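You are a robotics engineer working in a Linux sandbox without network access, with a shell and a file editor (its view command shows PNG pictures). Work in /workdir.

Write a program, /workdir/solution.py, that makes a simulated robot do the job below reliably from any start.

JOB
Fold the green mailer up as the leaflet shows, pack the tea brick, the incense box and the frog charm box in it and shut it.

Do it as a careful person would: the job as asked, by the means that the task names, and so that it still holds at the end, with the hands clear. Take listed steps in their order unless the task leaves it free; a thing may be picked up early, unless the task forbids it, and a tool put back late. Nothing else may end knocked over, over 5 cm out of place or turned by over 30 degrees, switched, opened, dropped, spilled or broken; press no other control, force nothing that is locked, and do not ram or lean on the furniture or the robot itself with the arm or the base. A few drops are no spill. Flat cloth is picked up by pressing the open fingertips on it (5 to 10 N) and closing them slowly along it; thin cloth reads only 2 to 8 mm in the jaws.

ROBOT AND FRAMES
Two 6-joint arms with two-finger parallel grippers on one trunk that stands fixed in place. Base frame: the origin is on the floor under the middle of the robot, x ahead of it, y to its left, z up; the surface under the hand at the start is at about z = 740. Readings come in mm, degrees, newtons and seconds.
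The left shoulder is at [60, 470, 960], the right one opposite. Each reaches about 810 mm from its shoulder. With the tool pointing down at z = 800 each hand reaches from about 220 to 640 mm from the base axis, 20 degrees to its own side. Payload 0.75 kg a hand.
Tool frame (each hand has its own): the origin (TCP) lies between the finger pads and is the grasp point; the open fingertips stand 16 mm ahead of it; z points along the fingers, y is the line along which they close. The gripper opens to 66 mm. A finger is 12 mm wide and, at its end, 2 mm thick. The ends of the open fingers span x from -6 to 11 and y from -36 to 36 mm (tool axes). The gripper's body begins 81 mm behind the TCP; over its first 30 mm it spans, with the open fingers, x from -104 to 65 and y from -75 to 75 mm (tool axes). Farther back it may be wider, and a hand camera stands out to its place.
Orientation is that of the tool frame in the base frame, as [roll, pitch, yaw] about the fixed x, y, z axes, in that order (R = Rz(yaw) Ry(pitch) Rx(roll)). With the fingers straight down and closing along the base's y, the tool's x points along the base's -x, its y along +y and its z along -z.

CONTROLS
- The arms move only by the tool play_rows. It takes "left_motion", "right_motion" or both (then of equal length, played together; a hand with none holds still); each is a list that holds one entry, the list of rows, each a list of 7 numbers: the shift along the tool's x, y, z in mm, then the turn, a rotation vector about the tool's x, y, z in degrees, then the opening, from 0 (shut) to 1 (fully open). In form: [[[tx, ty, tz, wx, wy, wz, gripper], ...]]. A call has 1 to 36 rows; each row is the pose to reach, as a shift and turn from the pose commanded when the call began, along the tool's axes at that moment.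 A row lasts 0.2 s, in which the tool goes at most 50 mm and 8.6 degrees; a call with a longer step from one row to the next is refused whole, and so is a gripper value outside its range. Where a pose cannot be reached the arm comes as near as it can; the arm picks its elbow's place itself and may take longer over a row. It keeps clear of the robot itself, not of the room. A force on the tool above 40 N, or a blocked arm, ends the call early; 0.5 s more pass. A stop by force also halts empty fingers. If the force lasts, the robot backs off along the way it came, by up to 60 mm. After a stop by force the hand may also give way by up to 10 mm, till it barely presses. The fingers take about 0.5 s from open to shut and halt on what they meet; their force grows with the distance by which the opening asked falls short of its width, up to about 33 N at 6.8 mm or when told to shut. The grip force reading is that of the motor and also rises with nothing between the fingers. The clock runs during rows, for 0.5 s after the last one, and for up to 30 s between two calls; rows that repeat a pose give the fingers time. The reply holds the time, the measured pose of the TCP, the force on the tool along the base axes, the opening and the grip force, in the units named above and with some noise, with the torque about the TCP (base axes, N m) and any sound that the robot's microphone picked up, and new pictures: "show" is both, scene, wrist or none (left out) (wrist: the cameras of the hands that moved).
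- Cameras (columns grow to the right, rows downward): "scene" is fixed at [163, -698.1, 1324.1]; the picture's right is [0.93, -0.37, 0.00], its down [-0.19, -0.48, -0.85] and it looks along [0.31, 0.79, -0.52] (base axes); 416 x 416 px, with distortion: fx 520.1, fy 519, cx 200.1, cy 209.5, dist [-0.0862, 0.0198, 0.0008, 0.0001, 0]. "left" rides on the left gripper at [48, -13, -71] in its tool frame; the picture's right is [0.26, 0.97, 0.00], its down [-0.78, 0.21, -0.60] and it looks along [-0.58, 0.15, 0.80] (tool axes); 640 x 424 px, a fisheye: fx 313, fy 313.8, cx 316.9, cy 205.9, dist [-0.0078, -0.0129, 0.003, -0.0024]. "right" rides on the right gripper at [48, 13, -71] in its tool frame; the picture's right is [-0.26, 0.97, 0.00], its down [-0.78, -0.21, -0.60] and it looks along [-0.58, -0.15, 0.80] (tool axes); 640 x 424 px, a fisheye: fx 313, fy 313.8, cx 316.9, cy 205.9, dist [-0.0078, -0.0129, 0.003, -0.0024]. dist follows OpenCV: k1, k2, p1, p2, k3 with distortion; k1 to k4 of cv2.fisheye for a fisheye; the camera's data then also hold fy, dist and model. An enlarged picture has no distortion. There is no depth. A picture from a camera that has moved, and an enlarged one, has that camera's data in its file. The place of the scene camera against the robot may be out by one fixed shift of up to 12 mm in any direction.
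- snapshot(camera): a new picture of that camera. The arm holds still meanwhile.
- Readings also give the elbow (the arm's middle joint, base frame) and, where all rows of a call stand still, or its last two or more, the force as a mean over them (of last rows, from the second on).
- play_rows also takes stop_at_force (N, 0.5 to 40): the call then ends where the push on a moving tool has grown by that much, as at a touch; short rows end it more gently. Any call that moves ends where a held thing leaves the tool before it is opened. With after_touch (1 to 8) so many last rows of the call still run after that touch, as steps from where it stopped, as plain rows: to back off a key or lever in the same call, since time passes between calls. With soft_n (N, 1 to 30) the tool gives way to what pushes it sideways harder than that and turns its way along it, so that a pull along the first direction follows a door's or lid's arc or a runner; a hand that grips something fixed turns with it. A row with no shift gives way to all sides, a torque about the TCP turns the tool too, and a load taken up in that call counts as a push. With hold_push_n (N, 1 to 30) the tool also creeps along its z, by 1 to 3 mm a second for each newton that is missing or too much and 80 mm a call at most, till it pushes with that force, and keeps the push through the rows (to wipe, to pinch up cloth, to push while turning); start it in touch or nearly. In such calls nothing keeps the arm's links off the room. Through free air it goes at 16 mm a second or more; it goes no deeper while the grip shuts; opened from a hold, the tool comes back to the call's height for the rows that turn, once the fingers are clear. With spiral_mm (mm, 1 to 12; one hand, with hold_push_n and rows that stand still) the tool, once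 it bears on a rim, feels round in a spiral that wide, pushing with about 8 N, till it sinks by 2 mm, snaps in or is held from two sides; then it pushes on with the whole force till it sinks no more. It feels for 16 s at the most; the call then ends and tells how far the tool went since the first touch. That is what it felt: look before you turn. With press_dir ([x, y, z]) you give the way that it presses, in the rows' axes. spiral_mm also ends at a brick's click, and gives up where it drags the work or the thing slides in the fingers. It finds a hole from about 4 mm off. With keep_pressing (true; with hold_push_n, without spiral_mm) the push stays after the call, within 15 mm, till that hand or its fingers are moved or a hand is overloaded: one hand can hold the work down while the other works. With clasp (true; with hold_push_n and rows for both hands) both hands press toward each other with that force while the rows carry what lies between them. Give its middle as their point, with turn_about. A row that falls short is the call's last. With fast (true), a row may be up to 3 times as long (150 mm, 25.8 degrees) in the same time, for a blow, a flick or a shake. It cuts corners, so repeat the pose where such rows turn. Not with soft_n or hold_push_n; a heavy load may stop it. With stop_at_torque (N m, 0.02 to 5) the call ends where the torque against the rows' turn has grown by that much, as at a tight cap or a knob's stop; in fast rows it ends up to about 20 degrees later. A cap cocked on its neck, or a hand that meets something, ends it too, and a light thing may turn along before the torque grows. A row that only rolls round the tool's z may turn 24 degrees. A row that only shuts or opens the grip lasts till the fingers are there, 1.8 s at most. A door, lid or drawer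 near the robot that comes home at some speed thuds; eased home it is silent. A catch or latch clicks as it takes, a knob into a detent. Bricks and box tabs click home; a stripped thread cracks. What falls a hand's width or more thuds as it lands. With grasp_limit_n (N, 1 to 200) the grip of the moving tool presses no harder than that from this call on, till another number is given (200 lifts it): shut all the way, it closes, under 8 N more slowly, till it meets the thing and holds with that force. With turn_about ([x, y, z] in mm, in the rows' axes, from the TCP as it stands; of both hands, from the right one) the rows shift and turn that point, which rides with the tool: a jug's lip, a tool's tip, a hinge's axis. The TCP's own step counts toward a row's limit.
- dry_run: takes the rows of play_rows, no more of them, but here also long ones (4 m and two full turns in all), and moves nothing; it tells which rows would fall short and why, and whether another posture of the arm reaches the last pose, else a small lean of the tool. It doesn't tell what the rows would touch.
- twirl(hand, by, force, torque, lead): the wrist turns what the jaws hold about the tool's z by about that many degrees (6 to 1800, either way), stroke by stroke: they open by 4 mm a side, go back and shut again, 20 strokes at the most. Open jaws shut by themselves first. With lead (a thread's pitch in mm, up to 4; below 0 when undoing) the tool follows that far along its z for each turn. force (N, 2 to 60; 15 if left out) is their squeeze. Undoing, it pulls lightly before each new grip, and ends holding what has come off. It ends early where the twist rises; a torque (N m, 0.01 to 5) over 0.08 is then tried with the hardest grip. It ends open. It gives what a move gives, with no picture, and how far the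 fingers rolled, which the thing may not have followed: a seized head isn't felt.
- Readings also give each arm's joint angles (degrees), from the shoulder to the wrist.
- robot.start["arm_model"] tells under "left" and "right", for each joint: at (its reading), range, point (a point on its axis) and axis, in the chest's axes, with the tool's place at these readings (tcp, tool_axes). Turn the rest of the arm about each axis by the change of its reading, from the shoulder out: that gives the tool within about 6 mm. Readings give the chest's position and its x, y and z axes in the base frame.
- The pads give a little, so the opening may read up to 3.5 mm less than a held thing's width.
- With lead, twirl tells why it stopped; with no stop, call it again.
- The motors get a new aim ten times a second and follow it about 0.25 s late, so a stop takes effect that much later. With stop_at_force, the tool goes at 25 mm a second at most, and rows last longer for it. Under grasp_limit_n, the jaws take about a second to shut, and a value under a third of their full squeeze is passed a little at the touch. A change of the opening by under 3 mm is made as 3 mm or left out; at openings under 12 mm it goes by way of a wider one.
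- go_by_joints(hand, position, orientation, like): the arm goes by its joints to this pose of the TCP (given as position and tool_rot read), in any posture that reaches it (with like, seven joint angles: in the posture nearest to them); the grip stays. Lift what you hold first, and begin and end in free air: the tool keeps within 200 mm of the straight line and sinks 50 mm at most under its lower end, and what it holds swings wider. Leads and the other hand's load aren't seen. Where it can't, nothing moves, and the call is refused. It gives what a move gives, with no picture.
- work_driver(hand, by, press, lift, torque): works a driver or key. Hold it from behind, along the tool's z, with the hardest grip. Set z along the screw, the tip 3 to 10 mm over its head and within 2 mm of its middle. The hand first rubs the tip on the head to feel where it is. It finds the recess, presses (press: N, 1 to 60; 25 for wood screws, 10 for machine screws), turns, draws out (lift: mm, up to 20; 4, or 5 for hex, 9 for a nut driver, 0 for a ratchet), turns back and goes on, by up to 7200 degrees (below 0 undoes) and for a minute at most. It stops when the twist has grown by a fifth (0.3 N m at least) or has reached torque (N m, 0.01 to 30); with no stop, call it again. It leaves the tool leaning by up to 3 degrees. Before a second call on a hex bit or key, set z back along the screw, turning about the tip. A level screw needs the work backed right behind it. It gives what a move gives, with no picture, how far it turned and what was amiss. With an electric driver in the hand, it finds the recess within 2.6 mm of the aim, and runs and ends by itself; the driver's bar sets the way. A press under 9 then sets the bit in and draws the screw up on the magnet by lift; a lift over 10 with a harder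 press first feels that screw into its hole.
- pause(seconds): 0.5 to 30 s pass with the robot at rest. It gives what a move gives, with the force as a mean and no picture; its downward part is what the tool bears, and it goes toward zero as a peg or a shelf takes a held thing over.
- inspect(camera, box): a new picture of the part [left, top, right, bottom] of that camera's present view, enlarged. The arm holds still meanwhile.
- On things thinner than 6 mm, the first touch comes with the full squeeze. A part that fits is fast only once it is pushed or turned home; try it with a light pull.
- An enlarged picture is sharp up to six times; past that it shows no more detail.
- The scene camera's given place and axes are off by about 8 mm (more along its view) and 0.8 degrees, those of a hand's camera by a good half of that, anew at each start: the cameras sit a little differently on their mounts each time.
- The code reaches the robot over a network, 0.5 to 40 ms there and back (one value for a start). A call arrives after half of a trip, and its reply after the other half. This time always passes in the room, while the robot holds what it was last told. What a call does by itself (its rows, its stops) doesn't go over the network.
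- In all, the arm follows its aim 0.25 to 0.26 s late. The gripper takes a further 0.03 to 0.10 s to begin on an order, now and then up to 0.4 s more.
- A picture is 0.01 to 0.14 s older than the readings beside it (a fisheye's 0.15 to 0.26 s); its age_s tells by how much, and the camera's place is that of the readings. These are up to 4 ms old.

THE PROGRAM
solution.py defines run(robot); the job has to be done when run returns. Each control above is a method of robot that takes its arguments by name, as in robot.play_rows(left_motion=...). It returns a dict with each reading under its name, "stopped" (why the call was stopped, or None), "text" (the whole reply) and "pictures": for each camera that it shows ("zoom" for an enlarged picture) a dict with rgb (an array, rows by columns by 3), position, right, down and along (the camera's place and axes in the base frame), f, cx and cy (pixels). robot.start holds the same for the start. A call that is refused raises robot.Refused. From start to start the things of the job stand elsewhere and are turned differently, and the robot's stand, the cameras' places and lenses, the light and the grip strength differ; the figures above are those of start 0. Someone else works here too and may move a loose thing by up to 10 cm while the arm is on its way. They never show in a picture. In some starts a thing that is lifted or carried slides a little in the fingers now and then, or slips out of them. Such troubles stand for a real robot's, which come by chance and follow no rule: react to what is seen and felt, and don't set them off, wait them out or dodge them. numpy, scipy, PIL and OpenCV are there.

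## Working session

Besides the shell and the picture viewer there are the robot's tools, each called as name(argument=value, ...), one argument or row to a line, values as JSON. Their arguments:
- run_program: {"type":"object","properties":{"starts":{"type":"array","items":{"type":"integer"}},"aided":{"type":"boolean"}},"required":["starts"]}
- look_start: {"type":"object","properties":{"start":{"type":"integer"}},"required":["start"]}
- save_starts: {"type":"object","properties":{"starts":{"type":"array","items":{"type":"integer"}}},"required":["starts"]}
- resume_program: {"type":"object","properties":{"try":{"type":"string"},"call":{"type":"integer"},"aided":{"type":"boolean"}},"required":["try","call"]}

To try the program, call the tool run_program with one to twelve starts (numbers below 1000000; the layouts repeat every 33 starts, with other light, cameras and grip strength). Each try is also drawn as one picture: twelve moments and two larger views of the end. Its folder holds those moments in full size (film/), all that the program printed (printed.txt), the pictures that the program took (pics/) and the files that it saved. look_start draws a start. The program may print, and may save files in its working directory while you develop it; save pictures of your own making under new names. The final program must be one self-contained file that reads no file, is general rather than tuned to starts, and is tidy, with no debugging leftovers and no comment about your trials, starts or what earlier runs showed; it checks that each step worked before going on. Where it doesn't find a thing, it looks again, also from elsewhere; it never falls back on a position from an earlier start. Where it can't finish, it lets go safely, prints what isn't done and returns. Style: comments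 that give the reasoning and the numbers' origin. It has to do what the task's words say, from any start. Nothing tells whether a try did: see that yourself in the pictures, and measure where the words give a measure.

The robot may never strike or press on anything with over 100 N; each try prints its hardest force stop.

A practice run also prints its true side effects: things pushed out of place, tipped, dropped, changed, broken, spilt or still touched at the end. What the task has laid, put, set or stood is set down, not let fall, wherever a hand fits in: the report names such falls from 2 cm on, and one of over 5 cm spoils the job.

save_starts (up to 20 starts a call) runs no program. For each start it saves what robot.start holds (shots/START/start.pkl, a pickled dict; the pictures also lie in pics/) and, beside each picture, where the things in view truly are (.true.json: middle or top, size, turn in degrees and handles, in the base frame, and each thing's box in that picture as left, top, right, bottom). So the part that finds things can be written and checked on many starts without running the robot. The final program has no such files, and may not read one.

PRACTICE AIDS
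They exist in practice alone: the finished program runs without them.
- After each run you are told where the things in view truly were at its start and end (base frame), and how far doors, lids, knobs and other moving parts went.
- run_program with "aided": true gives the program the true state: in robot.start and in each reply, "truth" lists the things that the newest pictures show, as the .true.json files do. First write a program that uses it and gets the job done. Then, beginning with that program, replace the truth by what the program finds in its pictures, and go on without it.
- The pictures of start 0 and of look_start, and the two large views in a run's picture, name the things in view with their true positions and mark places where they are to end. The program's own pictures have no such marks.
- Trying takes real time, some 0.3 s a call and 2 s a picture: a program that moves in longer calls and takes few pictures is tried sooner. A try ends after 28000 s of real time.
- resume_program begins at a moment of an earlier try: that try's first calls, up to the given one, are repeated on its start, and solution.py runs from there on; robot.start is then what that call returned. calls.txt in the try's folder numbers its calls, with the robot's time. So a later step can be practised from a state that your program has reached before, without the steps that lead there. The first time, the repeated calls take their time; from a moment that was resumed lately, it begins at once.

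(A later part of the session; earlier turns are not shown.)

View /workdir/tmp/s.png

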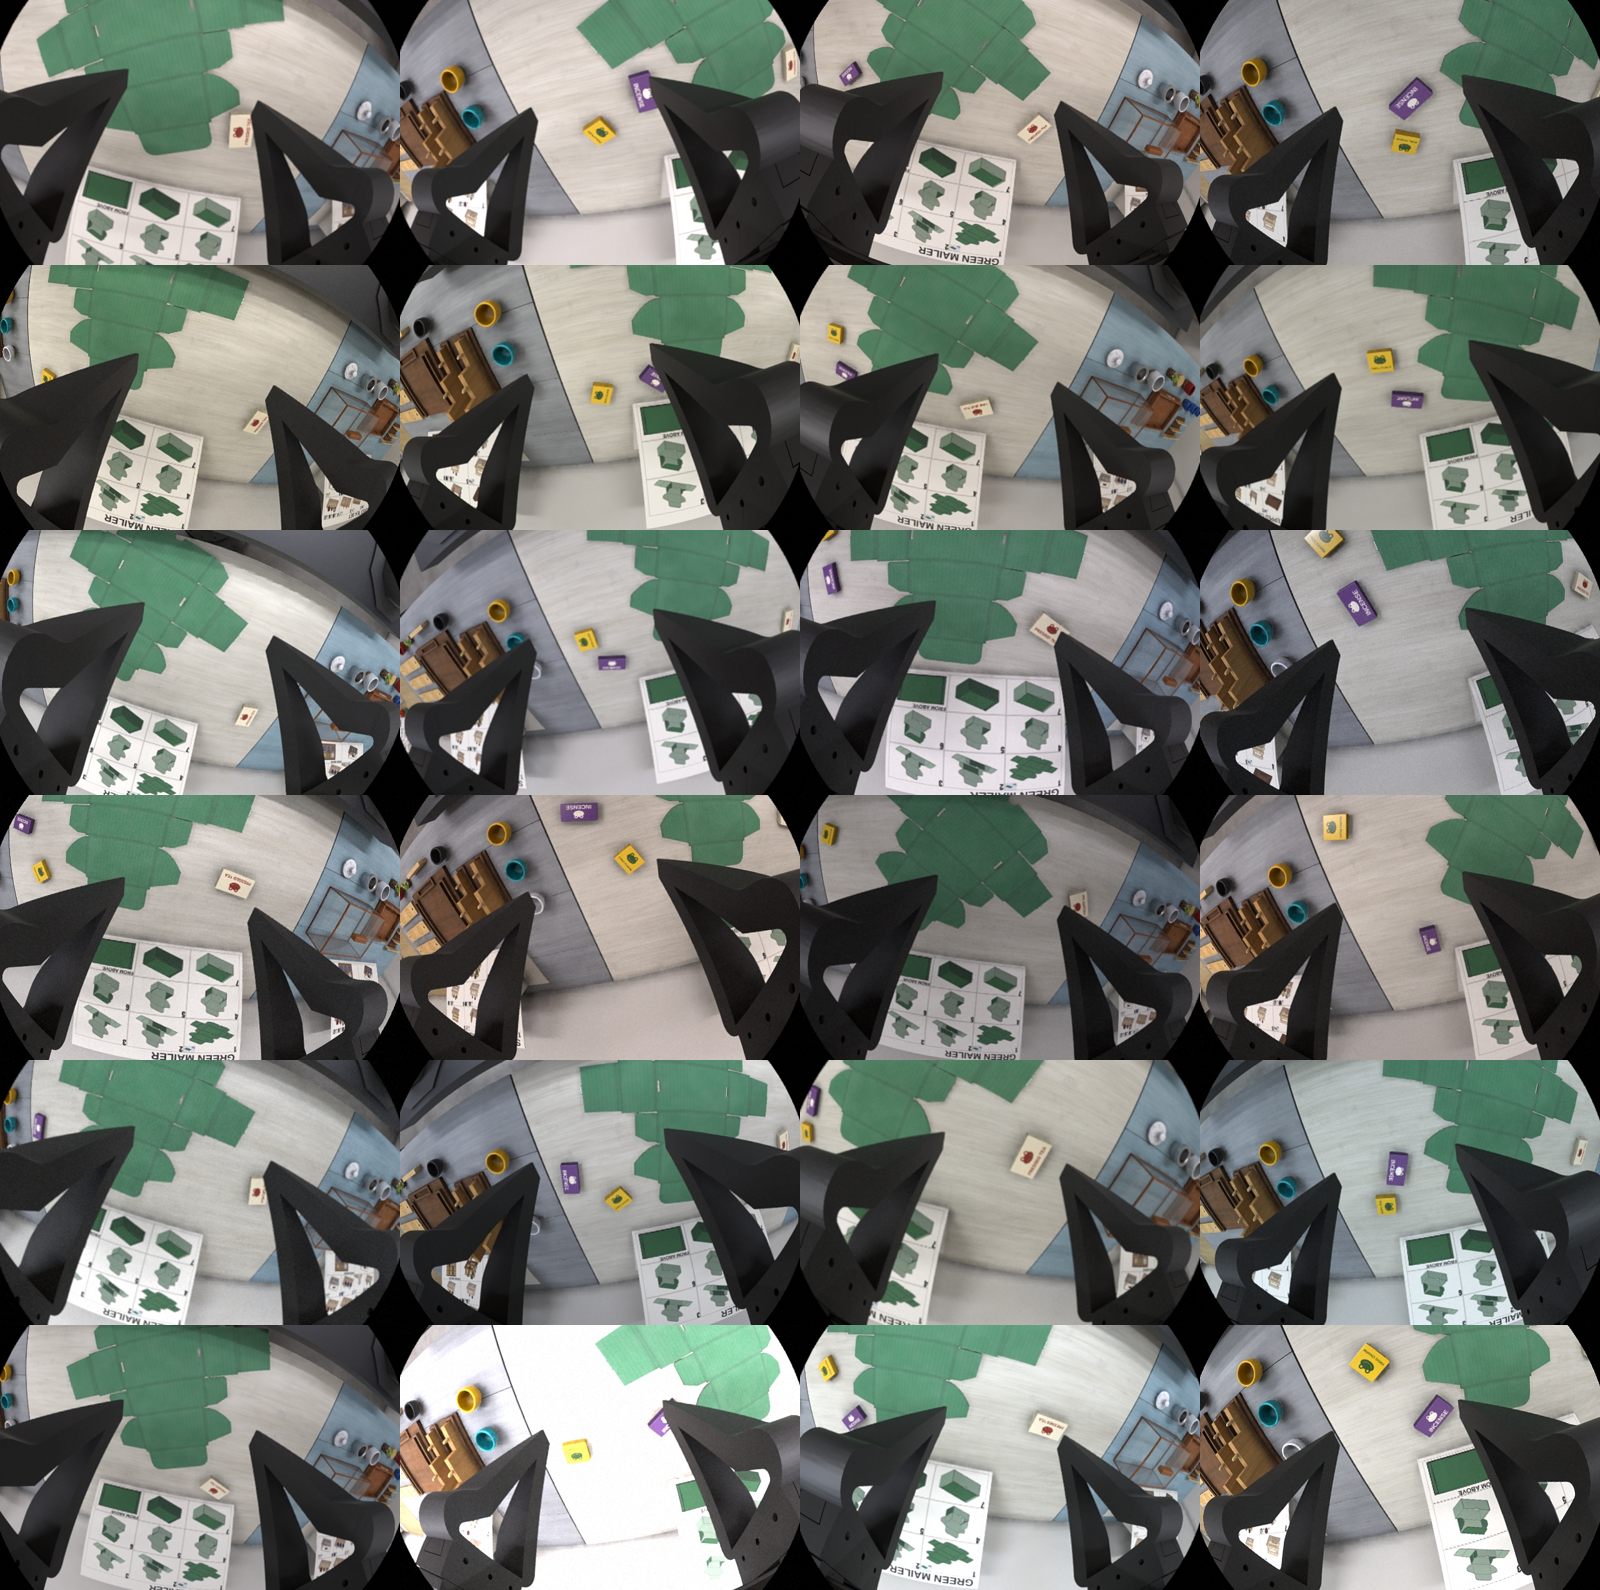

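```bash
cd /workdir/src; cat >> c_card.py <<'E'

class Item:
    """One of the three small boxes. Its yaw is that of its long side; the jaws close across that."""

    def __init__(self, name, length, width, height):
        self.name, self.size = name, vec(length, width, height)
        self.at, self.yaw = None, 0.  # the middle of its underside, in the base frame

    def cloud(self):
        half = self.size * (.5, .5, 0)
        return block_points(-half, self.size - half, 8) @ rz(self.yaw).T + self.at

E
cat > i_pack.py <<'E'
    # -- The three small boxes

    LEAN = 13  # of the hand in the mailer: its camera then misses the lid, and its fingers the front wall, by 5 mm

    def holding(self, at, yaw, lean=LEAN, grip=0.):
        """The hand on an item whose underside's middle is `at`. It holds it 4 mm behind the middle, 5 mm up."""
        return Pose(at + rz(yaw) @ vec(4, 0, 5), rz(yaw) @ upright(180, -lean), grip)

    def local(self, item):
        return self.frame.T @ (item.at - self.mailer.origin), item.yaw - self.mailer.yaw

    def clearance(self, arm, poses, cloud):
        """The least room in a stroke: at the joints, and from the deck, the table and the cloud."""
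        room, rows = self.rehearse(arm, poses)
        for q, grip, _ in rows or []:
            points = hand_points(*arm.pose(q), grip)
            room = min(room, deck_distance(points) + 5, points[-len(BODY_POINTS):, 2].min() - TABLE,
                       hand_distance(*arm.pose(q), grip, cloud) + 14)
        return room

    def carries(self, item, to, yaws, leans):
        """The best way to take the item to a place, at one of the yaws: room, arm, and poses from above the item
        to above the place. It is carried low, so that it cannot fall far."""
        at, yaw = self.local(item)
        cloud = np.vstack([self.mailer.cloud(), *(points for name, points in self.things.items() if name != item.name)])
        cloud = cloud[cloud[:, 2] > TABLE + 8]
        best, low = (0, None, None), 24 * UP
        for arm, lean, first in itertools.product(self.arms.values(), leans, (yaw, yaw + 180)):
            grasp = self.holding(at, first, lean, (item.size[1] + 20) / 66)
            enter = [grasp.moved(80 * UP), grasp]
            room = min(self.clearance(arm, enter, cloud), 30) - abs(lean - self.LEAN) / 6
            if room <= max(best[0], 15):
                continue
            for last, order in itertools.product(yaws, (1, 3, 1 / 3)):
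                for spin in sorted((wrap(last - first), wrap(last - first + 180) - 180 * np.sign(wrap(last - first))), key=abs):
                    way = [self.holding(at + k * (to - at) + low, first + k ** order * spin, lean, item.size[1] / 66)
                           for k in np.linspace(0, 1, 13 + int(abs(spin) / 8))]
                    score = min(room, self.clearance(arm, enter + way, cloud)) - abs(spin) / 90
                    if score > best[0]:
                        best = (score, arm, enter + way)
        return best

    def pick(self, item, to, yaws, leans):
        """Takes the item up and carries it to just above a place; returns the arm that holds it."""
        for _ in range(4):
            room, arm, poses = self.carries(item, to, yaws, leans)
            self.report('carry', item.name, arm and arm.name, room)
            if room < 13:
                raise Trouble(f'the {item.name} is out of reach')
            self.approach(arm, poses)
            was = item.at, item.yaw
            self.look_at(item, arm)
            if norm(item.at - was[0]) < 2 and abs(wrap(2 * (item.yaw - was[1]))) < 6:
                break
        grasp = poses[1]
        self.go(arm, grasp.moved(20 * UP))
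        self.go(arm, grasp, speed=5)
        self.go(arm, *[grasp.moved(grip=0)] * 6, grasp_limit_n=8)
        self.peek_arm(arm, 'gripped')
        del self.things[item.name]
        self.go(arm, *(pose.moved(grip=0) for pose in poses[2:]), slips=False)
        self.peek_arm(arm, 'carried')
        return arm

    def release(self, arm, item, spare):
        pose = self.aim(arm).moved(grip=(arm.gap + spare) / 66)
        self.go(arm, pose, pose, grasp_limit_n=200)
        self.go(arm, pose.moved(20 * UP), pose.moved(85 * UP), speed=8)

    def pack(self, item, y, pusher):
        """Sets the item down in the mailer. The fingers are 27 mm thick at the rim, so they can set a thing down
        only near the middle; opening jaws then push it to its side, which leaves a 56 mm gap for the last one."""
        self.hands_off()
        self.face(1)
        side = 1 if self.local(item)[0][1] > 0 else -1
        arm = self.pick(item, vec(-15, 290 * side, 0), [0], [self.LEAN])
        self.locate()
        place = self.holding(vec(4, y, CARD + (0 if pusher else 3)), 0)
        self.go(arm, self.holding(vec(-15, 170 * side, 40), 0), self.holding(vec(-15, 150 * side, 82), 0),
                self.holding(vec(-5, y, 82), 0), self.holding(vec(4, y, 80), 0), slips=False)
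        self.peek_arm(arm, 'over')
        self.go(arm, place.moved(22 * UP), speed=10, slips=False)
        self.go(arm, place, speed=4)
        self.peek_arm(arm, 'down')
        self.release(arm, item, 5 if pusher else 3.5)
        self.peek_arm(arm, 'left')
        if pusher:
            tips = self.holding(vec(4, pusher, CARD + 4), 0)
            self.go(arm, tips.moved(25 * UP))
            self.go(arm, tips, *(self.holding(vec(4, pusher + k * (-5 - pusher), CARD + 4), 0, grip=k * 45 / 66)
                                 for k in np.linspace(0, 1, 9)), speed=5)
            self.peek_arm(arm, 'pushed')
            last = self.aim(arm).moved(grip=.55)
            self.go(arm, last, last.moved(20 * UP), last.moved(85 * UP), speed=8)
        self.stand_back(arm)
        self.report_view('packed')

E
python3 - <<'E'
s=open('e_move.py').read()
s=s.replace("        self.mailer, self.things = None, {}\n","        self.mailer, self.things = None, {}\n        self.items = [Item('tea brick', 75, 46, 17), Item('incense box', 70, 36, 16), Item('frog charm box', 48, 44, 17)]\n")
open('e_move.py','w').write(s)
s=open('z_dev.py').read()
s=s.replace("    def changes(s):","""    def true_item(s,item):
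        t=s.T[item.name]; item.at=np.r_[rz(s.off[2])[:2,:2]@t['centre'][:2]+s.off[:2],t['foot_top_z'][0]]; item.yaw=t['yaw']+s.off[2]; s.things[item.name]=item.cloud()
    def look_at(s,item,arm): s.photo(arm); s.true_item(item)
    def peek_arm(s,a,tag):
        s.photo(a); p=s.true_place(); f=lambda v,k=0:' '.join(f'%.{k}f'%x for x in v)
        its=[f"{i.name[:3]} {f(rz(-p[2])@(vec(*t['centre'])-vec(*p[:2],TABLE)))} {wrap(2*(t['yaw']-p[2]))/2:.0f}/{t['tilt']}" for i in s.items for t in[s.T[i.name]] if t['n']==s.n]
        print(tag,'at',f(s.where(a).at,1),'miss',f(s.where(a).at-s.aim(a).at,1),'F',f(s.frame.T@a.force),'gap',a.gap,s.log[-2].get(a.name+'_finger_force'),'| m',f(p,1),*its)
    def changes(s):""")
s=s.replace("if k not in('robot','arms','own','other','mailer','log')}}","if k not in('robot','arms','own','other','mailer','log','items')},'items':[(i.at,i.yaw) for i in s.items]}")
s=s.replace("s.face(s.side)\n","s.face(s.side)\n            for i,v in zip(s.items,st.get('items',[])): i.at,i.yaw=v\n",1)
open('z_dev.py','w').write(s)
s=open('dry.py').read()
s=s.replace("    def mark(s,n): pass","""    def mark(s,n): pass
    def peek_arm(s,a,t): s.show(t)
    def look_at(s,i,a): pass
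    def true_item(s,i):
        t=pickle.load(open('/workdir/tmp/lay.pkl','rb'))[int(os.environ.get('L',22))][i.name]; i.at,i.yaw=vec(*t['centre'][:2],TABLE),t['yaw']; s.things[i.name]=i.cloud()""")
s=s.replace('"poke","choose")','"poke","choose","carry")')
open('dry.py','w').write(s)
E
cat > t5.py <<'E'
def trial(b):
    if hasattr(b,'acc'):
        b.expect({'front':90,'back':90,'tuck':7})
        for s in(1,-1): b.expect({('front ear',s):90,('back ear',s):90,('side',s):90,('top',s):90,('inner',s):90})
    for i in b.items: b.true_item(i)
    for i,y,p in zip(b.items,(18,-23,-5),(-16,8,None)): b.pack(i,y,p)
    b.peek_arm(b.arms[-1],'all'); b.mark('packed')
    b.face(1); b.fold_tuck(112); b.mark('tuck')
    for s in(1,-1): b.face(s); b.fold_wing(171); b.mark(f'wing{s}')
    b.face(1); b.shut(); b.mark('shut')
E
M=385,8,0 python3 dry.py t5.py 2>&1 | tail -42; ST=076/box ./mk.sh t5.py
```

```text
   carry tea brick left 20.18759427930148
gripped    left ease/deck/hand/table [ 25 139  50  81] right ease/deck/hand/table [ 65 190  50 330]
carried    left ease/deck/hand/table [24 52 50 93]
over       left ease/deck/hand/table [ 25  54  50 106]
down       left ease/deck/hand/table [35 67 50 84]
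left       left ease/deck/hand/table [35 67 50 84]
pushed     left ease/deck/hand/table [30 68 50 88]
packed     left ease/deck/hand/table [32 68 50 88]
   carry incense box right 24.521378434079594
gripped    left ease/deck/hand/table [ 65 261  50 330] right ease/deck/hand/table [33 74 50 81]
carried    right ease/deck/hand/table [25 49 50 93]
over       right ease/deck/hand/table [ 27  54  50 106]
down       right ease/deck/hand/table [34 67 50 84]
left       right ease/deck/hand/table [34 67 50 84]
pushed     right ease/deck/hand/table [28 68 50 88]
packed     right ease/deck/hand/table [31 68 50 88]
   carry frog charm box right 19.564853783968523
gripped    left ease/deck/hand/table [ 65 261  50 330] right ease/deck/hand/table [ 38 210  50  81]
carried    right ease/deck/hand/table [25 52 50 93]
over       right ease/deck/hand/table [ 27  54  50 106]
down       right ease/deck/hand/table [31 68 50 87]
left       right ease/deck/hand/table [31 68 50 87]
packed     right ease/deck/hand/table [ 41 105  50 184]
all       
   choose (0, 0, 30) 29.16071142830416
   choose (-90, 0, -46) 6.76752893579188
rest       left ease/deck/hand/table [15 53 50 48] right ease/deck/hand/table [29 80 50 37]
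   choose (90, 0, 70) 25.38931517796221
   choose (90, 0, -33) 16.67625228545927
rest       left ease/deck/hand/table [ 15 126  50  45] right ease/deck/hand/table [29 82 50 82]
   choose (90, 0, 70) 25.389315177962175
   choose (90, 0, -25) 12.0
rest       left ease/deck/hand/table [33 82 50 89] right ease/deck/hand/table [ 35 103  50  45]
   choose (-90, 0, 20, -10) 24.18103534736374
   pin [ 10. -85.  70.] [ 0.   0.7 -0.7]
entered    left ease/deck/hand/table [ 27  72  49 117] right ease/deck/hand/table [ 16 101  50  83]
shut       left ease/deck/hand/table [ 29  77  20 124] right ease/deck/hand/table [ 16 101  50  83]
cpu 5076_start22 ['box 546']
```

resume_program(
  try="076_start22",
  call=546,
  aided=true,
)

```text
start 22: the program ran to its end; ended at 1601 s after 190 calls; force stops 0; side effects: none; picture: runs/080_start22/film.png
truly, at the start (base frame, mm): green mailer middle [340.0, 6.0, 741.0], turned -85.0 degrees; tea brick middle [444.0, 275.0, 748.0], turned 142.0 degrees; green mailer inside top [344.0, 7.0, 743.0], turned -85.0 degrees; incense box middle [358.0, -316.0, 748.0], turned 128.0 degrees; frog charm box middle [476.0, -252.0, 748.0], turned 73.0 degrees; green mailer left back ear middle [413.0, 120.0, 741.0], turned to 0.0 degrees (shut 90.0, open 0.0); green mailer left outer wall middle [329.0, 128.0, 741.0], turned to -0.0 degrees (shut 90.0, open 0.0); green mailer left wall top middle [326.0, 164.0, 741.0], turned to -0.0 degrees (shut 90.0, open 0.0); green mailer left inner wall middle [323.0, 200.0, 741.0], turned to -0.0 degrees (shut 90.0, open 0.0); green mailer left lid wing middle [496.0, 122.0, 741.0], turned to 0.0 degrees (shut 90.0, open 0.0); green mailer back wall middle [424.0, 14.0,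 741.0], turned to -0.0 degrees (shut 90.0, open 0.0); green mailer left front ear middle [248.0, 106.0, 741.0], turned to -0.0 degrees (shut 90.0, open 0.0); green mailer lid middle [506.0, 21.0, 741.0], turned to -0.0 degrees (shut 90.0, open 0.0); green mailer front wall middle [257.0, -1.0, 741.0], turned to 0.0 degrees (shut 90.0, open 0.0); green mailer right inner wall middle [358.0, -188.0, 741.0], turned to -0.0 degrees (shut 90.0, open 0.0); green mailer tuck flap middle [584.0, 28.0, 741.0], turned to -0.0 degrees (shut 90.0, open 0.0)
truly, at the end (base frame, mm): green mailer middle [393.0, 12.0, 741.0], turned -94.0 degrees; tea brick middle [402.0, 59.0, 751.0], turned 174.0 degrees; green mailer inside top [397.0, 12.0, 743.0], turned -94.0 degrees; incense box middle [393.0, -38.0, 751.0], turned 178.0 degrees; frog charm box middle [391.0, 9.0, 751.0], turned -5.0 degrees; green mailer left wall top middle [399.0, 97.0, 809.0], turned to 85.5 degrees (shut 90.0, open 0.0); green mailer right wall top middle [386.0, -73.0, 808.0], turned to 92.7 degrees (shut 90.0, open 0.0); green mailer left outer wall middle [399.0, 101.0, 775.0], turned to 89.6 degrees (shut 90.0, open 0.0); green mailer left lid wing middle [401.0, 88.0, 782.0], turned to 91.7 degrees (shut 90.0, open 0.0); green mailer left front ear middle [371.0, 99.0, 774.0], turned to 89.4 degrees (shut 90.0, open 0.0); green mailer left inner wall middle [399.0, 93.0, 776.0], turned to 93.8 degrees (shut 90.0, open 0.0); small teal cup middle [450.0, -500.0, 759.0], turned -90.0 degrees; small yellow cup middle [360.0, -500.0, 759.0], turned -90.0 degrees; green mailer left back ear middle [427.0, 95.0, 773.0], turned to 89.5 degrees (shut 90.0, open 0.0); white mug lid middle [345.0, 490.0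, 755.0], turned -90.0 degrees; green mailer right outer wall middle [386.0, -76.0, 775.0], turned to 89.6 degrees (shut 90.0, open 0.0)
truly, parts that move: green mailer left back ear turns from 90 (shut) to 0 (open) degrees: 0 at the start, 0 to 89.5 on the way, 89.5 at the end; green mailer left outer wall turns from 90 (shut) to 0 (open) degrees: -0 at the start, -0 to 89.6 on the way, 89.6 at the end; green mailer left wall top turns from 90 (shut) to 0 (open) degrees: -0 at the start, -0 to 85.6 on the way, 85.5 at the end; green mailer left inner wall turns from 90 (shut) to 0 (open) degrees: -0 at the start, -0 to 93.8 on the way, 93.8 at the end; green mailer left lid wing turns from 90 (shut) to 0 (open) degrees: 0 at the start, 0 to 169.4 on the way, 91.7 at the end; green mailer back wall turns from 90 (shut) to 0 (open) degrees: -0 at the start, -0 to 91.2 on the way, 91.1 at the end; green mailer left front ear turns from 90 (shut) to 0 (open) degrees: -0 at the start, -0 to 89.5 on the way, 89.4 at the end; green mailer lid turns from 90 (shut) to 0 (open) degrees: -0 at the start, -1.3 to 91.5 on the way, 91.4 at the end
.1 W+=169.4
rest own 3,0,-0 oth 0,1,0 m 388 12 -4 0 | W+=91.7
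   choose (90, 0, 70) 25.6
   choose (90, 0, -25) 12.0
front held at 42.2 320.2 265.2 miss 0.2 -0.7 1.0 F -0 1 0 gap 29.9 0.0 | oF -4 -3 19 | m 391.0 9.0 -4.7 0.0 back=89.7 W+=112.6
wing at 53.0 117.3 121.0 miss 4.5 1.3 0.6 F 5 1 -1 gap 28.7 0.1 | oF -3 -3 22 | m 391.1 9.0 -4.6 0.0 W+=117.7 W-=18.9
wing at 45.2 107.5 120.3 miss 4.2 1.5 0.1 F 4 1 -2 gap 44.2 0.0 | oF -3 -3 22 | m 391.1 9.0 -4.6 0.0 W+=120.6 W-=42.4
wing at 35.7 69.8 117.0 miss -0.4 0.8 -3.1 F -0 2 -0 gap 46.3 0.1 | oF -3 -4 21 | m 391.1 9.0 -4.6 0.0 lid=0.1 W-=109.0
wing at 48.1 44.1 117.1 miss 0.7 2.2 -3.4 F -0 2 -1 gap 8.3 1.4 | oF -3 -2 22 | m 391.1 9.0 -4.6 0.0 W-=172.0
rest own 1,1,-1 oth 1,-1,-0 m 392 8 -5 0 | lid=-0.8 W+=91.9 W-=91.9
   choose (90, 0, 20, -10) 23.1
   pin [ 10. -85.  70.] [ 0.   0.7 -0.7]
   press [ 3.  0. 25.]
0 at 48.6 -10.2 181.4 miss 2.8 -0.2 -1.0 F 3 -2 1 gap 45.4 0.1 | oF 2 0 24 | m 392.7 11.0 -4.3 0.0 lid=1.0 tuck=64.7
6 at 36.3 -10.1 159.1 miss -0.8 -0.1 -3.4 F 1 -1 3 gap 35.8 0.4 | oF 3 1 24 | m 392.7 11.0 -4.3 0.0 lid=5.3 tuck=109.3
12 at 26.1 -9.7 139.7 miss 0.2 0.3 -8.2 F 6 -6 -1 gap 33.5 2.6 | oF 2 1 22 | m 392.7 11.0 -4.3 0.0 lid=6.1 tuck=130.1
18 at 7.2 -9.3 131.2 miss 2.6 0.7 -2.4 F 4 -4 -0 gap 33.8 3.1 | oF 2 -1 26 | m 392.7 11.0 -4.3 0.0 back=91.2 lid=21.1 tuck=127.0
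24 at -9.1 -9.3 112.7 miss 1.3 0.7 -1.2 F 1 -1 2 gap 35.8 3.1 | oF 2 1 24 | m 392.7 11.0 -4.3 0.0 lid=40.5 tuck=125.4
30 at -21.3 -10.1 91.4 miss 0.6 -0.1 -4.7 F 3 -6 1 gap 37.4 4.0 | oF 2 0 24 | m 392.7 11.0 -4.3 0.0 lid=62.1 tuck=120.4
! 714 ['stopped in row 6 (left hand): the held thing left the tool; the commanded pose is now the measured one']
36 at -27.0 -9.0 81.4 miss 1.9 1.0 -3.2 F 3 -3 2 gap 32.8 4.3 | oF -2 -2 23 | m 392.7 11.0 -4.3 0.0 lid=73.7 tuck=119.1
entered own 2,1,-3 oth -0,-3,-3 m 393 11 -4 0 | 
down at -43.4 -5.3 78.8 miss -0.8 4.7 -7.7 F -2 2 -1 gap 54.6 0.1 | oF -3 -3 22 | m 392.6 11.1 -4.3 0.0 front=89.5 lid=84.7 tuck=94.7
down at -48.4 -8.0 73.9 miss 1.2 2.0 -5.9 F 1 -0 1 gap 66.0 0.1 | oF -2 -2 22 | m 392.6 11.1 -4.3 0.0 lid=89.3 tuck=90.4
down at -48.6 -8.0 70.9 miss 1.6 2.0 -1.7 F -1 2 5 gap 65.8 0.1 | oF -2 -2 23 | m 392.6 11.1 -4.3 0.0 lid=91.5 tuck=88.1
12 at -48.6 -8.0 70.7 miss 1.6 2.0 -2.0 F 3 -2 11 gap 65.8 0.0 | oF -1 -2 23 | m 392.6 11.1 -4.3 0.0 
20 at -48.8 -7.7 70.6 miss 1.4 2.3 -2.1 F 0 2 17 gap 65.9 0.0 | oF -2 -2 22 | m 392.6 11.1 -4.3 0.0 
shut own 1,-1,1 oth 0,-1,0 m 393 12 -4 0 |
```

```bash
cd /workdir; head -42 runs/080_start22/printed.txt; RUN=080 dev/v.sh 4 400 'v*'; cat runs/080_start22/marks.txt
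```

```text
   carry tea brick left 21.0
gripped at 58.5 265.5 5.9 miss 1.9 -0.3 0.9 F 1 -1 0 gap 45.5 8.5 | m 384.8 7.9 -1.3 tea 55 269 9 -37/0 inc -20 -324 8 -51/0 fro 97 -258 8 74/0
carried at -10.0 288.8 29.1 miss 1.0 -1.2 0.1 F 1 -1 -1 gap 45.5 9.3 | m 384.8 7.9 -1.3 tea -15 290 32 0/0 inc -20 -324 8 -51/0 fro 97 -258 8 74/0
over at 6.4 19.4 83.2 miss -1.6 1.4 -1.8 F -3 4 -2 gap 45.5 9.1 | m 384.8 7.9 -1.3 tea 3 20 86 0/0 inc -20 -324 8 -51/0 fro 97 -258 8 74/0
down at 8.0 17.3 8.5 miss -0.0 -0.7 0.5 F -0 0 -0 gap 45.5 8.6 | m 385.4 7.4 -1.7 tea 4 19 12 1/0 inc -18 -324 8 -50/0 fro 98 -257 8 75/0
left at 8.8 17.0 94.7 miss 0.8 -1.0 1.7 F -3 3 -1 gap 50.5 0.0 | m 385.3 7.4 -1.8 tea 4 19 11 1/0 inc -17 -324 8 -50/0 fro 99 -256 8 75/0
pushed at 9.8 -9.6 18.8 miss 1.8 -4.6 6.8 F 1 -2 3 gap 45.2 0.1 | m 385.6 12.4 -1.7 tea 3 36 11 -0/0 inc -18 -329 8 -50/0 fro 98 -262 8 75/0
packed own 0,1,0 oth 1,-0,4 m 386 12 -2 0 | tuck=5.8
   carry incense box right 25.1
gripped at -15.4 -326.6 5.5 miss 1.7 1.0 0.5 F 1 0 1 gap 35.0 7.2 | m 386.0 12.1 -2.0 tea 3 36 11 -0/0 inc -14 -328 8 -51/0 fro 99 -261 8 75/0
carried at -9.7 -288.6 29.5 miss 1.3 1.4 0.5 F -0 1 -1 gap 35.0 6.4 | m 385.7 12.3 -1.8 tea 3 36 11 -0/0 inc -10 -291 32 -0/0 fro 98 -261 8 75/0
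over at 8.6 -23.3 82.5 miss 0.6 -0.3 -2.5 F 4 7 -0 gap 35.0 8.0 | m 385.7 12.3 -1.8 tea 3 36 11 -0/0 inc 7 -21 85 -0/0 fro 98 -261 8 75/0
down at 8.6 -22.8 8.1 miss 0.6 0.2 0.1 F 3 5 2 gap 35.0 7.2 | m 385.6 12.4 -1.7 tea 3 36 11 -0/0 inc 6 -20 11 -0/0 fro 98 -262 8 75/0
left at 9.3 -21.6 95.1 miss 1.3 1.4 2.1 F 4 5 -0 gap 40.1 0.0 | m 385.7 12.3 -1.8 tea 3 36 11 -0/0 inc 6 -20 11 -0/0 fro 98 -261 8 75/0
pushed at 10.3 -0.7 17.9 miss 2.3 4.3 5.9 F 2 3 1 gap 44.8 0.0 | m 386.8 18.0 -2.0 tea 5 45 11 0/0 inc 6 -48 11 3/0 fro 99 -267 8 75/0
packed own 0,1,2 oth 1,-2,2 m 387 18 -2 0 | 
   carry frog charm box right 19.1
gripped at 98.7 -257.1 4.8 miss -0.9 0.4 -0.2 F -2 -0 -0 gap 43.3 5.4 | m 386.9 18.0 -2.0 tea 5 45 11 -0/0 inc 6 -48 11 3/0 fro 96 -266 9 75/0
carried at -9.8 -289.6 28.8 miss 1.2 0.4 -0.2 F 2 1 -1 gap 43.3 4.9 | m 386.8 18.2 -1.9 tea 5 45 11 -0/0 inc 6 -48 11 3/0 fro -17 -294 33 -0/0
over at 8.0 -5.6 82.6 miss 0.0 -0.6 -2.4 F -3 -6 -2 gap 43.3 4.9 | m 386.8 18.0 -2.0 tea 5 45 11 0/0 inc 6 -48 11 3/0 fro 1 -3 87 0/0
down at 8.2 -4.5 16.6 miss 0.2 0.5 5.6 F -3 -6 1 gap 43.3 5.0 | m 387.6 19.2 -1.7 tea 4 45 11 -0/0 inc 6 -48 11 3/0 fro 0 -3 21 -0/0
left at 8.5 -4.3 97.2 miss 0.5 0.7 1.2 F 3 6 1 gap 46.3 0.0 | m 387.7 19.3 -1.8 tea 5 48 11 -1/0 inc 6 -49 11 3/0 fro 0 -3 11 -0/0
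packed own 0,1,3 oth 2,-1,3 m 388 19 -2 0 | 
all at 32.1 -330.0 267.1 miss 2.0 -1.4 2.9 F 2 2 2 gap 46.3 None | m 387.8 18.9 -1.6 tea 5 48 11 -1/0 inc 6 -49 11 3/0 fro 0 -3 11 -0/0
   choose (180, 0, 30) 32.0
   choose (-90, 0, -46) 6.6
front held at 8.2 289.2 267.2 miss 0.2 1.2 2.6 F 1 0 0 gap 36.2 0.1 | oF 2 5 18 | m 389.8 17.0 -4.6 0.0 back=89.7 lid=0.0 T-=93.3 I-=86.1
pinched at 46.7 45.7 196.8 miss -0.2 -0.3 -2.0 F 1 1 -2 gap 1.8 32.6 | oF 1 5 18 | m 389.4 17.0 -4.2 0.0 
roll at 28.7 45.5 190.4 miss -0.5 -0.5 -0.9 F 1 -1 -0 gap 1.9 32.2 | oF 1 4 17 | m 389.4 17.0 -4.2 0.0 lid=1.8 tuck=37.6
roll at 19.8 45.5 176.4 miss 1.0 -0.5 1.2 F 2 1 1 gap 1.9 31.9 | oF 1 5 18 | m 389.4 17.0 -4.2 0.0 tuck=71.1
roll at 18.0 45.8 158.1 miss -1.0 -0.2 2.0 F -3 4 2 gap 1.8 32.4 | oF 1 4 18 | m 389.4 17.0 -4.2 0.0 tuck=104.9
roll at 17.2 45.7 155.5 miss -2.7 -0.3 2.1 F -4 0 2 gap 1.8 31.8 | oF 1 5 17 | m 389.4 17.0 -4.2 0.0 lid=3.5 tuck=109.1
rest own 1,-0,-1 oth 0,2,-1 m 389 14 -4 0 | lid=1.3 tuck=58.3
   choose (90, 0, 70) 25.3
   choose (90, 0, -33) 17.2
front held at -4.8 293.4 265.7 miss 0.5 0.5 1.1 F 0 1 -1 gap 32.8 0.0 | oF 3 4 13 | m 388.6 13.3 -4.1 0.0 
wing at 52.6 118.4 122.1 miss 2.8 2.1 1.4 F -1 0 0 gap 27.7 0.2 | oF 2 5 12 | m 388.4 13.2 -4.1 0.0 back=91.1 W+=10.0
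wing at 47.1 109.3 121.7 miss 5.0 2.9 0.9 F 2 2 -1 gap 44.2 0.1 | oF 1 2 14 | m 388.2 13.2 -3.9 1.0 W+=26.7
wing at 37.7 70.7 118.0 miss 0.5 1.5 -2.8 F 0 1 -0 gap 45.8 0.4 | oF 2 3 11 | m 388.1 12.9 -3.9 0.0 lid=-0.0 W+=103.8
wing at 48.3 43.4 118.1 miss 0.0 1.5 -2.5 F -3 0 -2 gap 9.2 1.2 | oF 2 3 14 | m 388.2 12.2 -4.1 0.0 lid=-1.1 W+=169.4
rest own 3,0,-0 oth 0,1,0 m 388 12 -4 0 | W+=91.7
   choose (90, 0, 70) 25.6
packed 623
tuck 647
wing1 669
wing-1 691
shut 736
```

View /workdir/tmp/s.png

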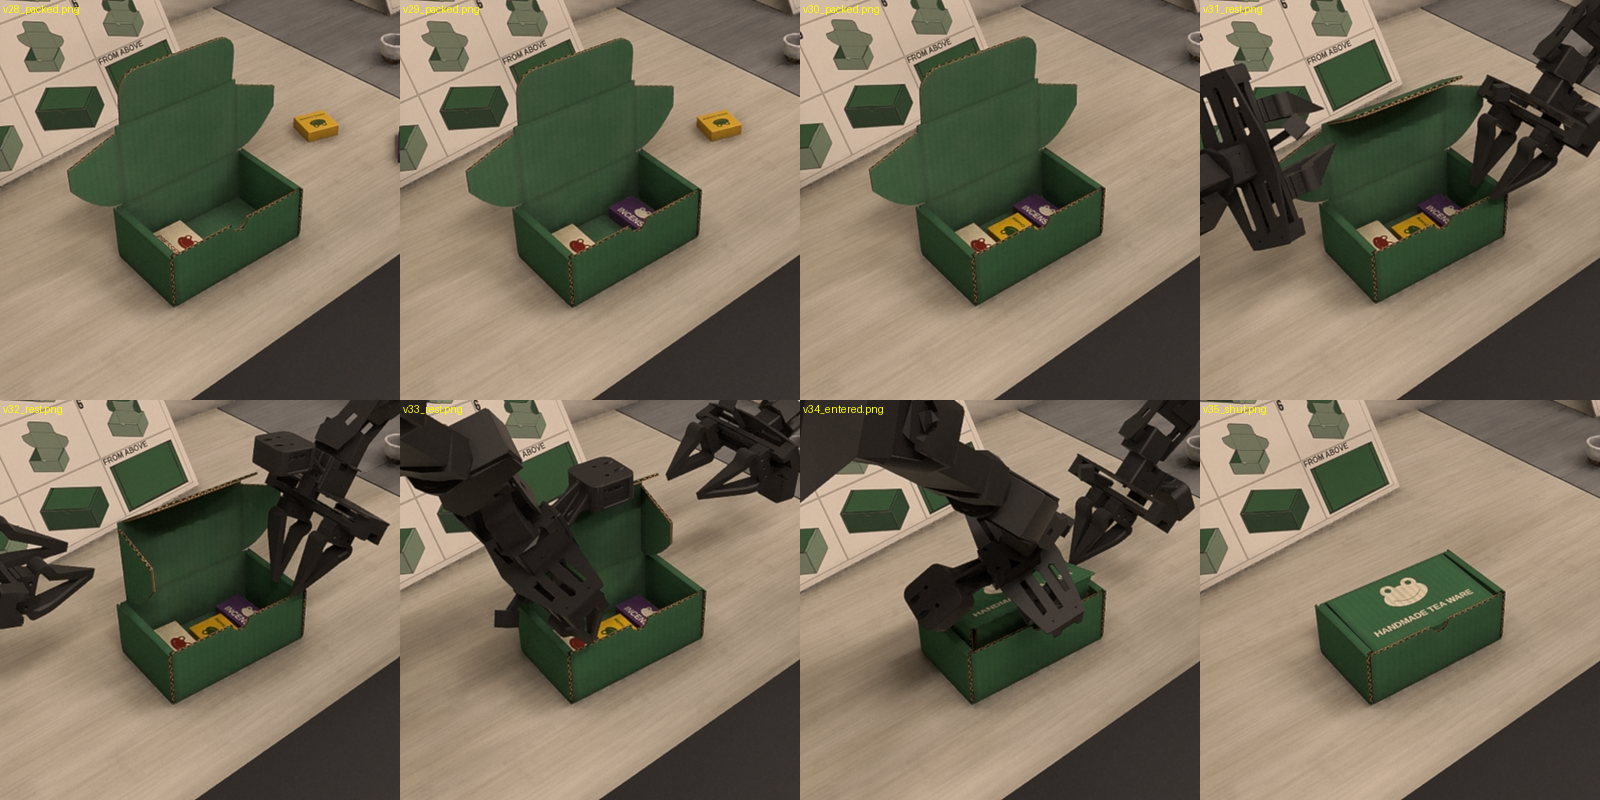

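```bash
cd /workdir
ls -l --time-style=full-iso runs/080_start22 | awk '{print $7,$9}' | head -30; for d in runs/025*; do ls -l --time-style=full-iso $d | awk '{print $7,$9}' | tr '\n' ' '; echo; done; head -c 600 runs/080_start22/calls.txt; python3 - <<'E'
import pickle
L=pickle.load(open('/workdir/tmp/lay.pkl','rb'))
import collections
D=collections.defaultdict(list)
for n,T in L.items():
    for k,t in T.items():
        if 'mailer' not in k: D[k].append(t)
import numpy as np
for k,v in D.items(): c=np.array([t['centre'] for t in v if 'centre' in t]); print(k,len(v),c.min(0),c.max(0),v[0].get('size'))
E
```

```text
 
00:00:00.000000000 calls.txt
15:35:09.438084420 film
00:00:00.000000000 film.png
15:34:36.154083016 log.pkl
15:34:36.116793121 marks.txt
15:34:35.992318552 pics
15:34:36.110083014 printed.txt
15:25:43.133644082 solution.py
15:29:11.065840927 state_packed.pkl
15:34:36.116793121 state_shut.pkl
15:30:43.281568204 state_tuck.pkl
15:33:01.820040215 state_wing-1.pkl
15:31:54.824604826 state_wing1.pkl
15:27:01.446063837 v28_packed.png
15:28:00.422066324 v29_packed.png
15:29:10.074069262 v30_packed.png
15:30:43.274073193 v31_rest.png
15:31:54.814076211 v32_rest.png
15:33:01.814079037 v33_rest.png
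15:34:01.202081541 v34_entered.png
15:34:36.106083014 v35_shut.png
  00:00:00.000000000 calls.txt 03:53:23.316308454 film 00:00:00.000000000 film.png 03:53:18.068308232 log.pkl 03:53:18.065952345 marks.txt 03:53:03.087427502 pics 03:53:18.060308232 printed.txt 03:51:57.914571917 solution.py 03:53:18.065773195 state_cal.pkl 
  00:00:00.000000000 calls.txt 03:53:21.276308368 film 00:00:00.000000000 film.png 03:53:15.912308141 log.pkl 03:53:15.884882615 marks.txt 03:53:01.298130802 pics 03:53:15.880308140 printed.txt 03:51:58.153850628 solution.py 03:53:15.884700905 state_cal.pkl 
  00:00:00.000000000 calls.txt 03:53:22.468308418 film 00:00:00.000000000 film.png 03:53:17.328308201 log.pkl 03:53:17.321502403 marks.txt 03:53:02.962020192 pics 03:53:17.316308201 printed.txt 03:51:58.368479641 solution.py 03:53:17.320308201 state_cal.pkl 
1 0.8 s go_by_joints
2 1.5 s go_by_joints
3 4.6 s play_rows
4 7.2 s play_rows
5 8.1 s play_rows
6 8.1 s snapshot
7 13.9 s play_rows
8 14.8 s play_rows
9 14.8 s snapshot
10 17.5 s play_rows
11 18.5 s play_rows
12 18.5 s snapshot
13 25.0 s play_rows
14 26.0 s play_rows
15 26.0 s snapshot
16 28.9 s play_rows
17 29.8 s play_rows
18 29.8 s snapshot
19 36.8 s play_rows
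20 37.7 s play_rows
21 37.7 s snapshot
22 45.5 s play_rows
23 47.4 s play_rows
24 48.3 s play_rows
25 48.3 s snapshot
26 51.9 s play_rows
27 52.8 s play_rows
28 52.8 s snapshot
29 57.6 s play_rows
30 61.1 s play_rows
31 62.0 s play_rotea brick 33 [390. 165. 748.] [613. 356. 748.] [75.0, 46.0, 17.0]
incense box 33 [ 340. -419.  748.] [614. -66. 748.] [70.0, 36.0, 16.0]
frog charm box 33 [ 293. -385.  748.] [615. -41. 748.] [48.0, 44.0, 17.0]
small yellow cup 4 [ 310. -500.  759.] [ 360. -450.  759.] [50.0, 50.0, 38.0]
small teal cup 5 [ 400. -550.  759.] [ 450. -450.  759.] [50.0, 50.0, 39.0]
small white cup 3 [ 490. -550.  759.] [ 490. -450.  759.] [50.0, 50.0, 39.0]
stepped side 1 [ 425. -540.  811.] [ 425. -540.  811.] [14.0, 180.0, 126.0]
```

```bash
cd /workdir; python3 - <<'E'
from PIL import Image
S=Image.new('RGB',(1664,1248))
for k,n in enumerate((1,5,6,11,12,14,15,20,23,26,30,32)): S.paste(Image.open(f'shots/{n}/pics/000_scene.png'),(k%4*416,k//4*416))
S.save('tmp/s.png')
E
```

```text
(no output)
```

View /workdir/tmp/s.png

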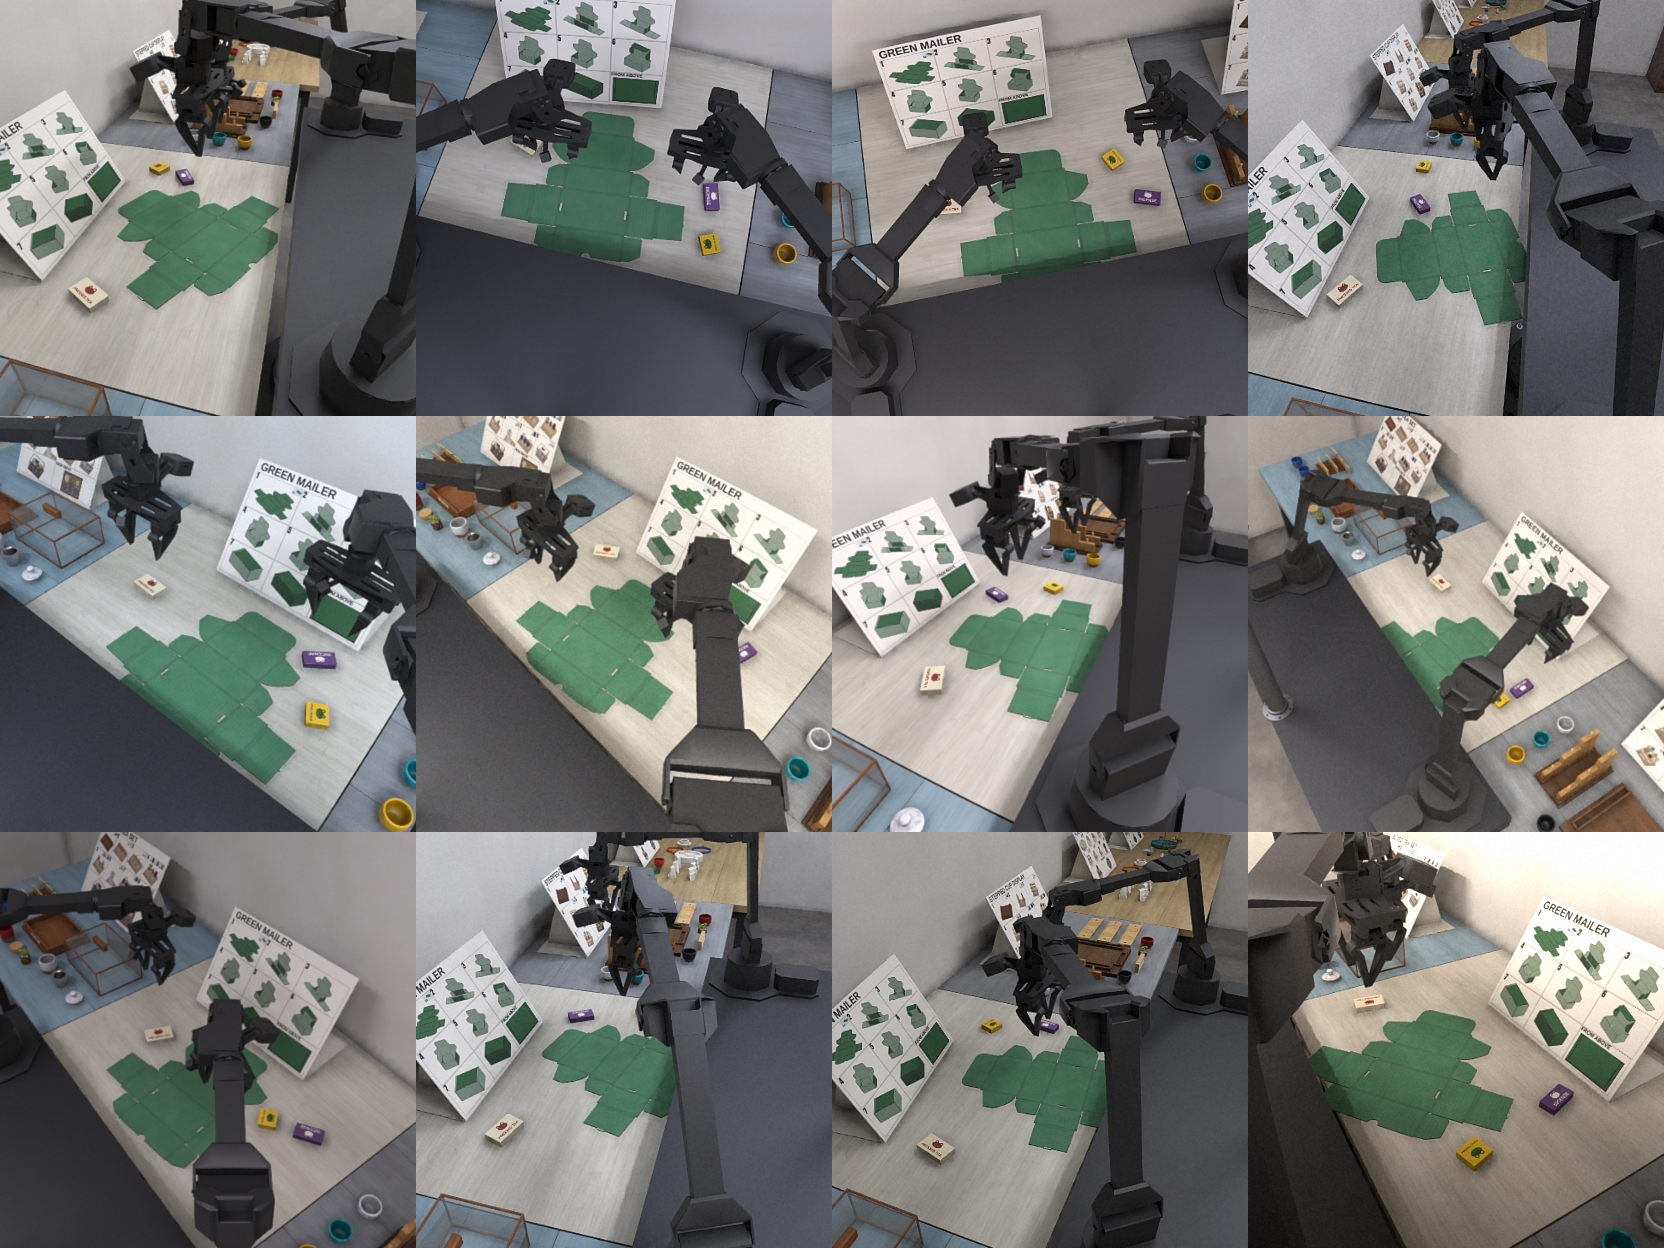

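```bash
cd /workdir; cat > tmp/leaf.py <<'E'
import json,glob,pickle,numpy as np
from PIL import Image
exec(''.join(open(f).read() for f in sorted(glob.glob('/workdir/src/[a-e]_*.py'))))
def fit(n,px):
    sc=pickle.load(open(f'/workdir/shots/{n}/start.pkl','rb'))['pictures']['scene']
    def P(v):
        x,y,yaw,w,h,l=v; return np.array([(0,w/2,0),(h*sin(l),w/2,h*cos(l)),(h*sin(l),-w/2,h*cos(l)),(0,-w/2,0)])@rz(yaw).T+(x,y,740)
    f=least_squares(lambda v:(project(sc,P(v))-px).ravel(),[650,0,0,300,250,30]); print(n,f.x.round(),np.abs(f.fun).max().round(1))
fit(6,np.array([(905-832,149),(873-832,50),(1041-832,16),(1053-832,121)]))
fit(23,np.array([(198,1000-832),(236,907-832),(372,980-832),(329,1080-832)]))
fit(32,np.array([(1489-1248,1003-832),(1541-1248,898-832),(1700-1248,985-832),(1628-1248,1112-832)]))
S=Image.new('RGB',(1650,1680))
for n in range(33):
    st=pickle.load(open(f'/workdir/shots/{n}/start.pkl','rb'))
    x,y=np.meshgrid(np.arange(840,120,-3),np.arange(495,-495,-3),indexing='ij'); G=np.stack([x,y,np.full(x.shape,740.)],-1).reshape(-1,3)
    out=np.zeros((*x.shape,3),np.uint8)
    for c in('scene','right','left'):
        p=st['pictures'][c]; uv=project(p,G).reshape(*x.shape,2).astype(np.float32); im=cv2.remap(p['rgb'],uv[...,0],uv[...,1],cv2.INTER_LINEAR)
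        ok=(im.mean(2)>85)&(out.mean(2)<85); out[ok]=im[ok]
    for X_ in(600,): out[(840-X_)//3,::3]=(255,0,0)
    for Y_ in(-400,400): out[::3,(495-Y_)//3]=(255,0,0)
    cv2.putText(out,str(n),(3,14),0,.5,(255,255,0)); S.paste(Image.fromarray(out),(n%5*330,n//5*240))
S.save('/workdir/tmp/s.png')
E
python3 tmp/leaf.py
```

```text
6 [623. 117.   0. 425. 299.  33.] 1.0
23 [672. 176.  12. 441. 287.  28.] 3.6
32 [691. -76.  -1. 457. 277.  23.] 4.5
```

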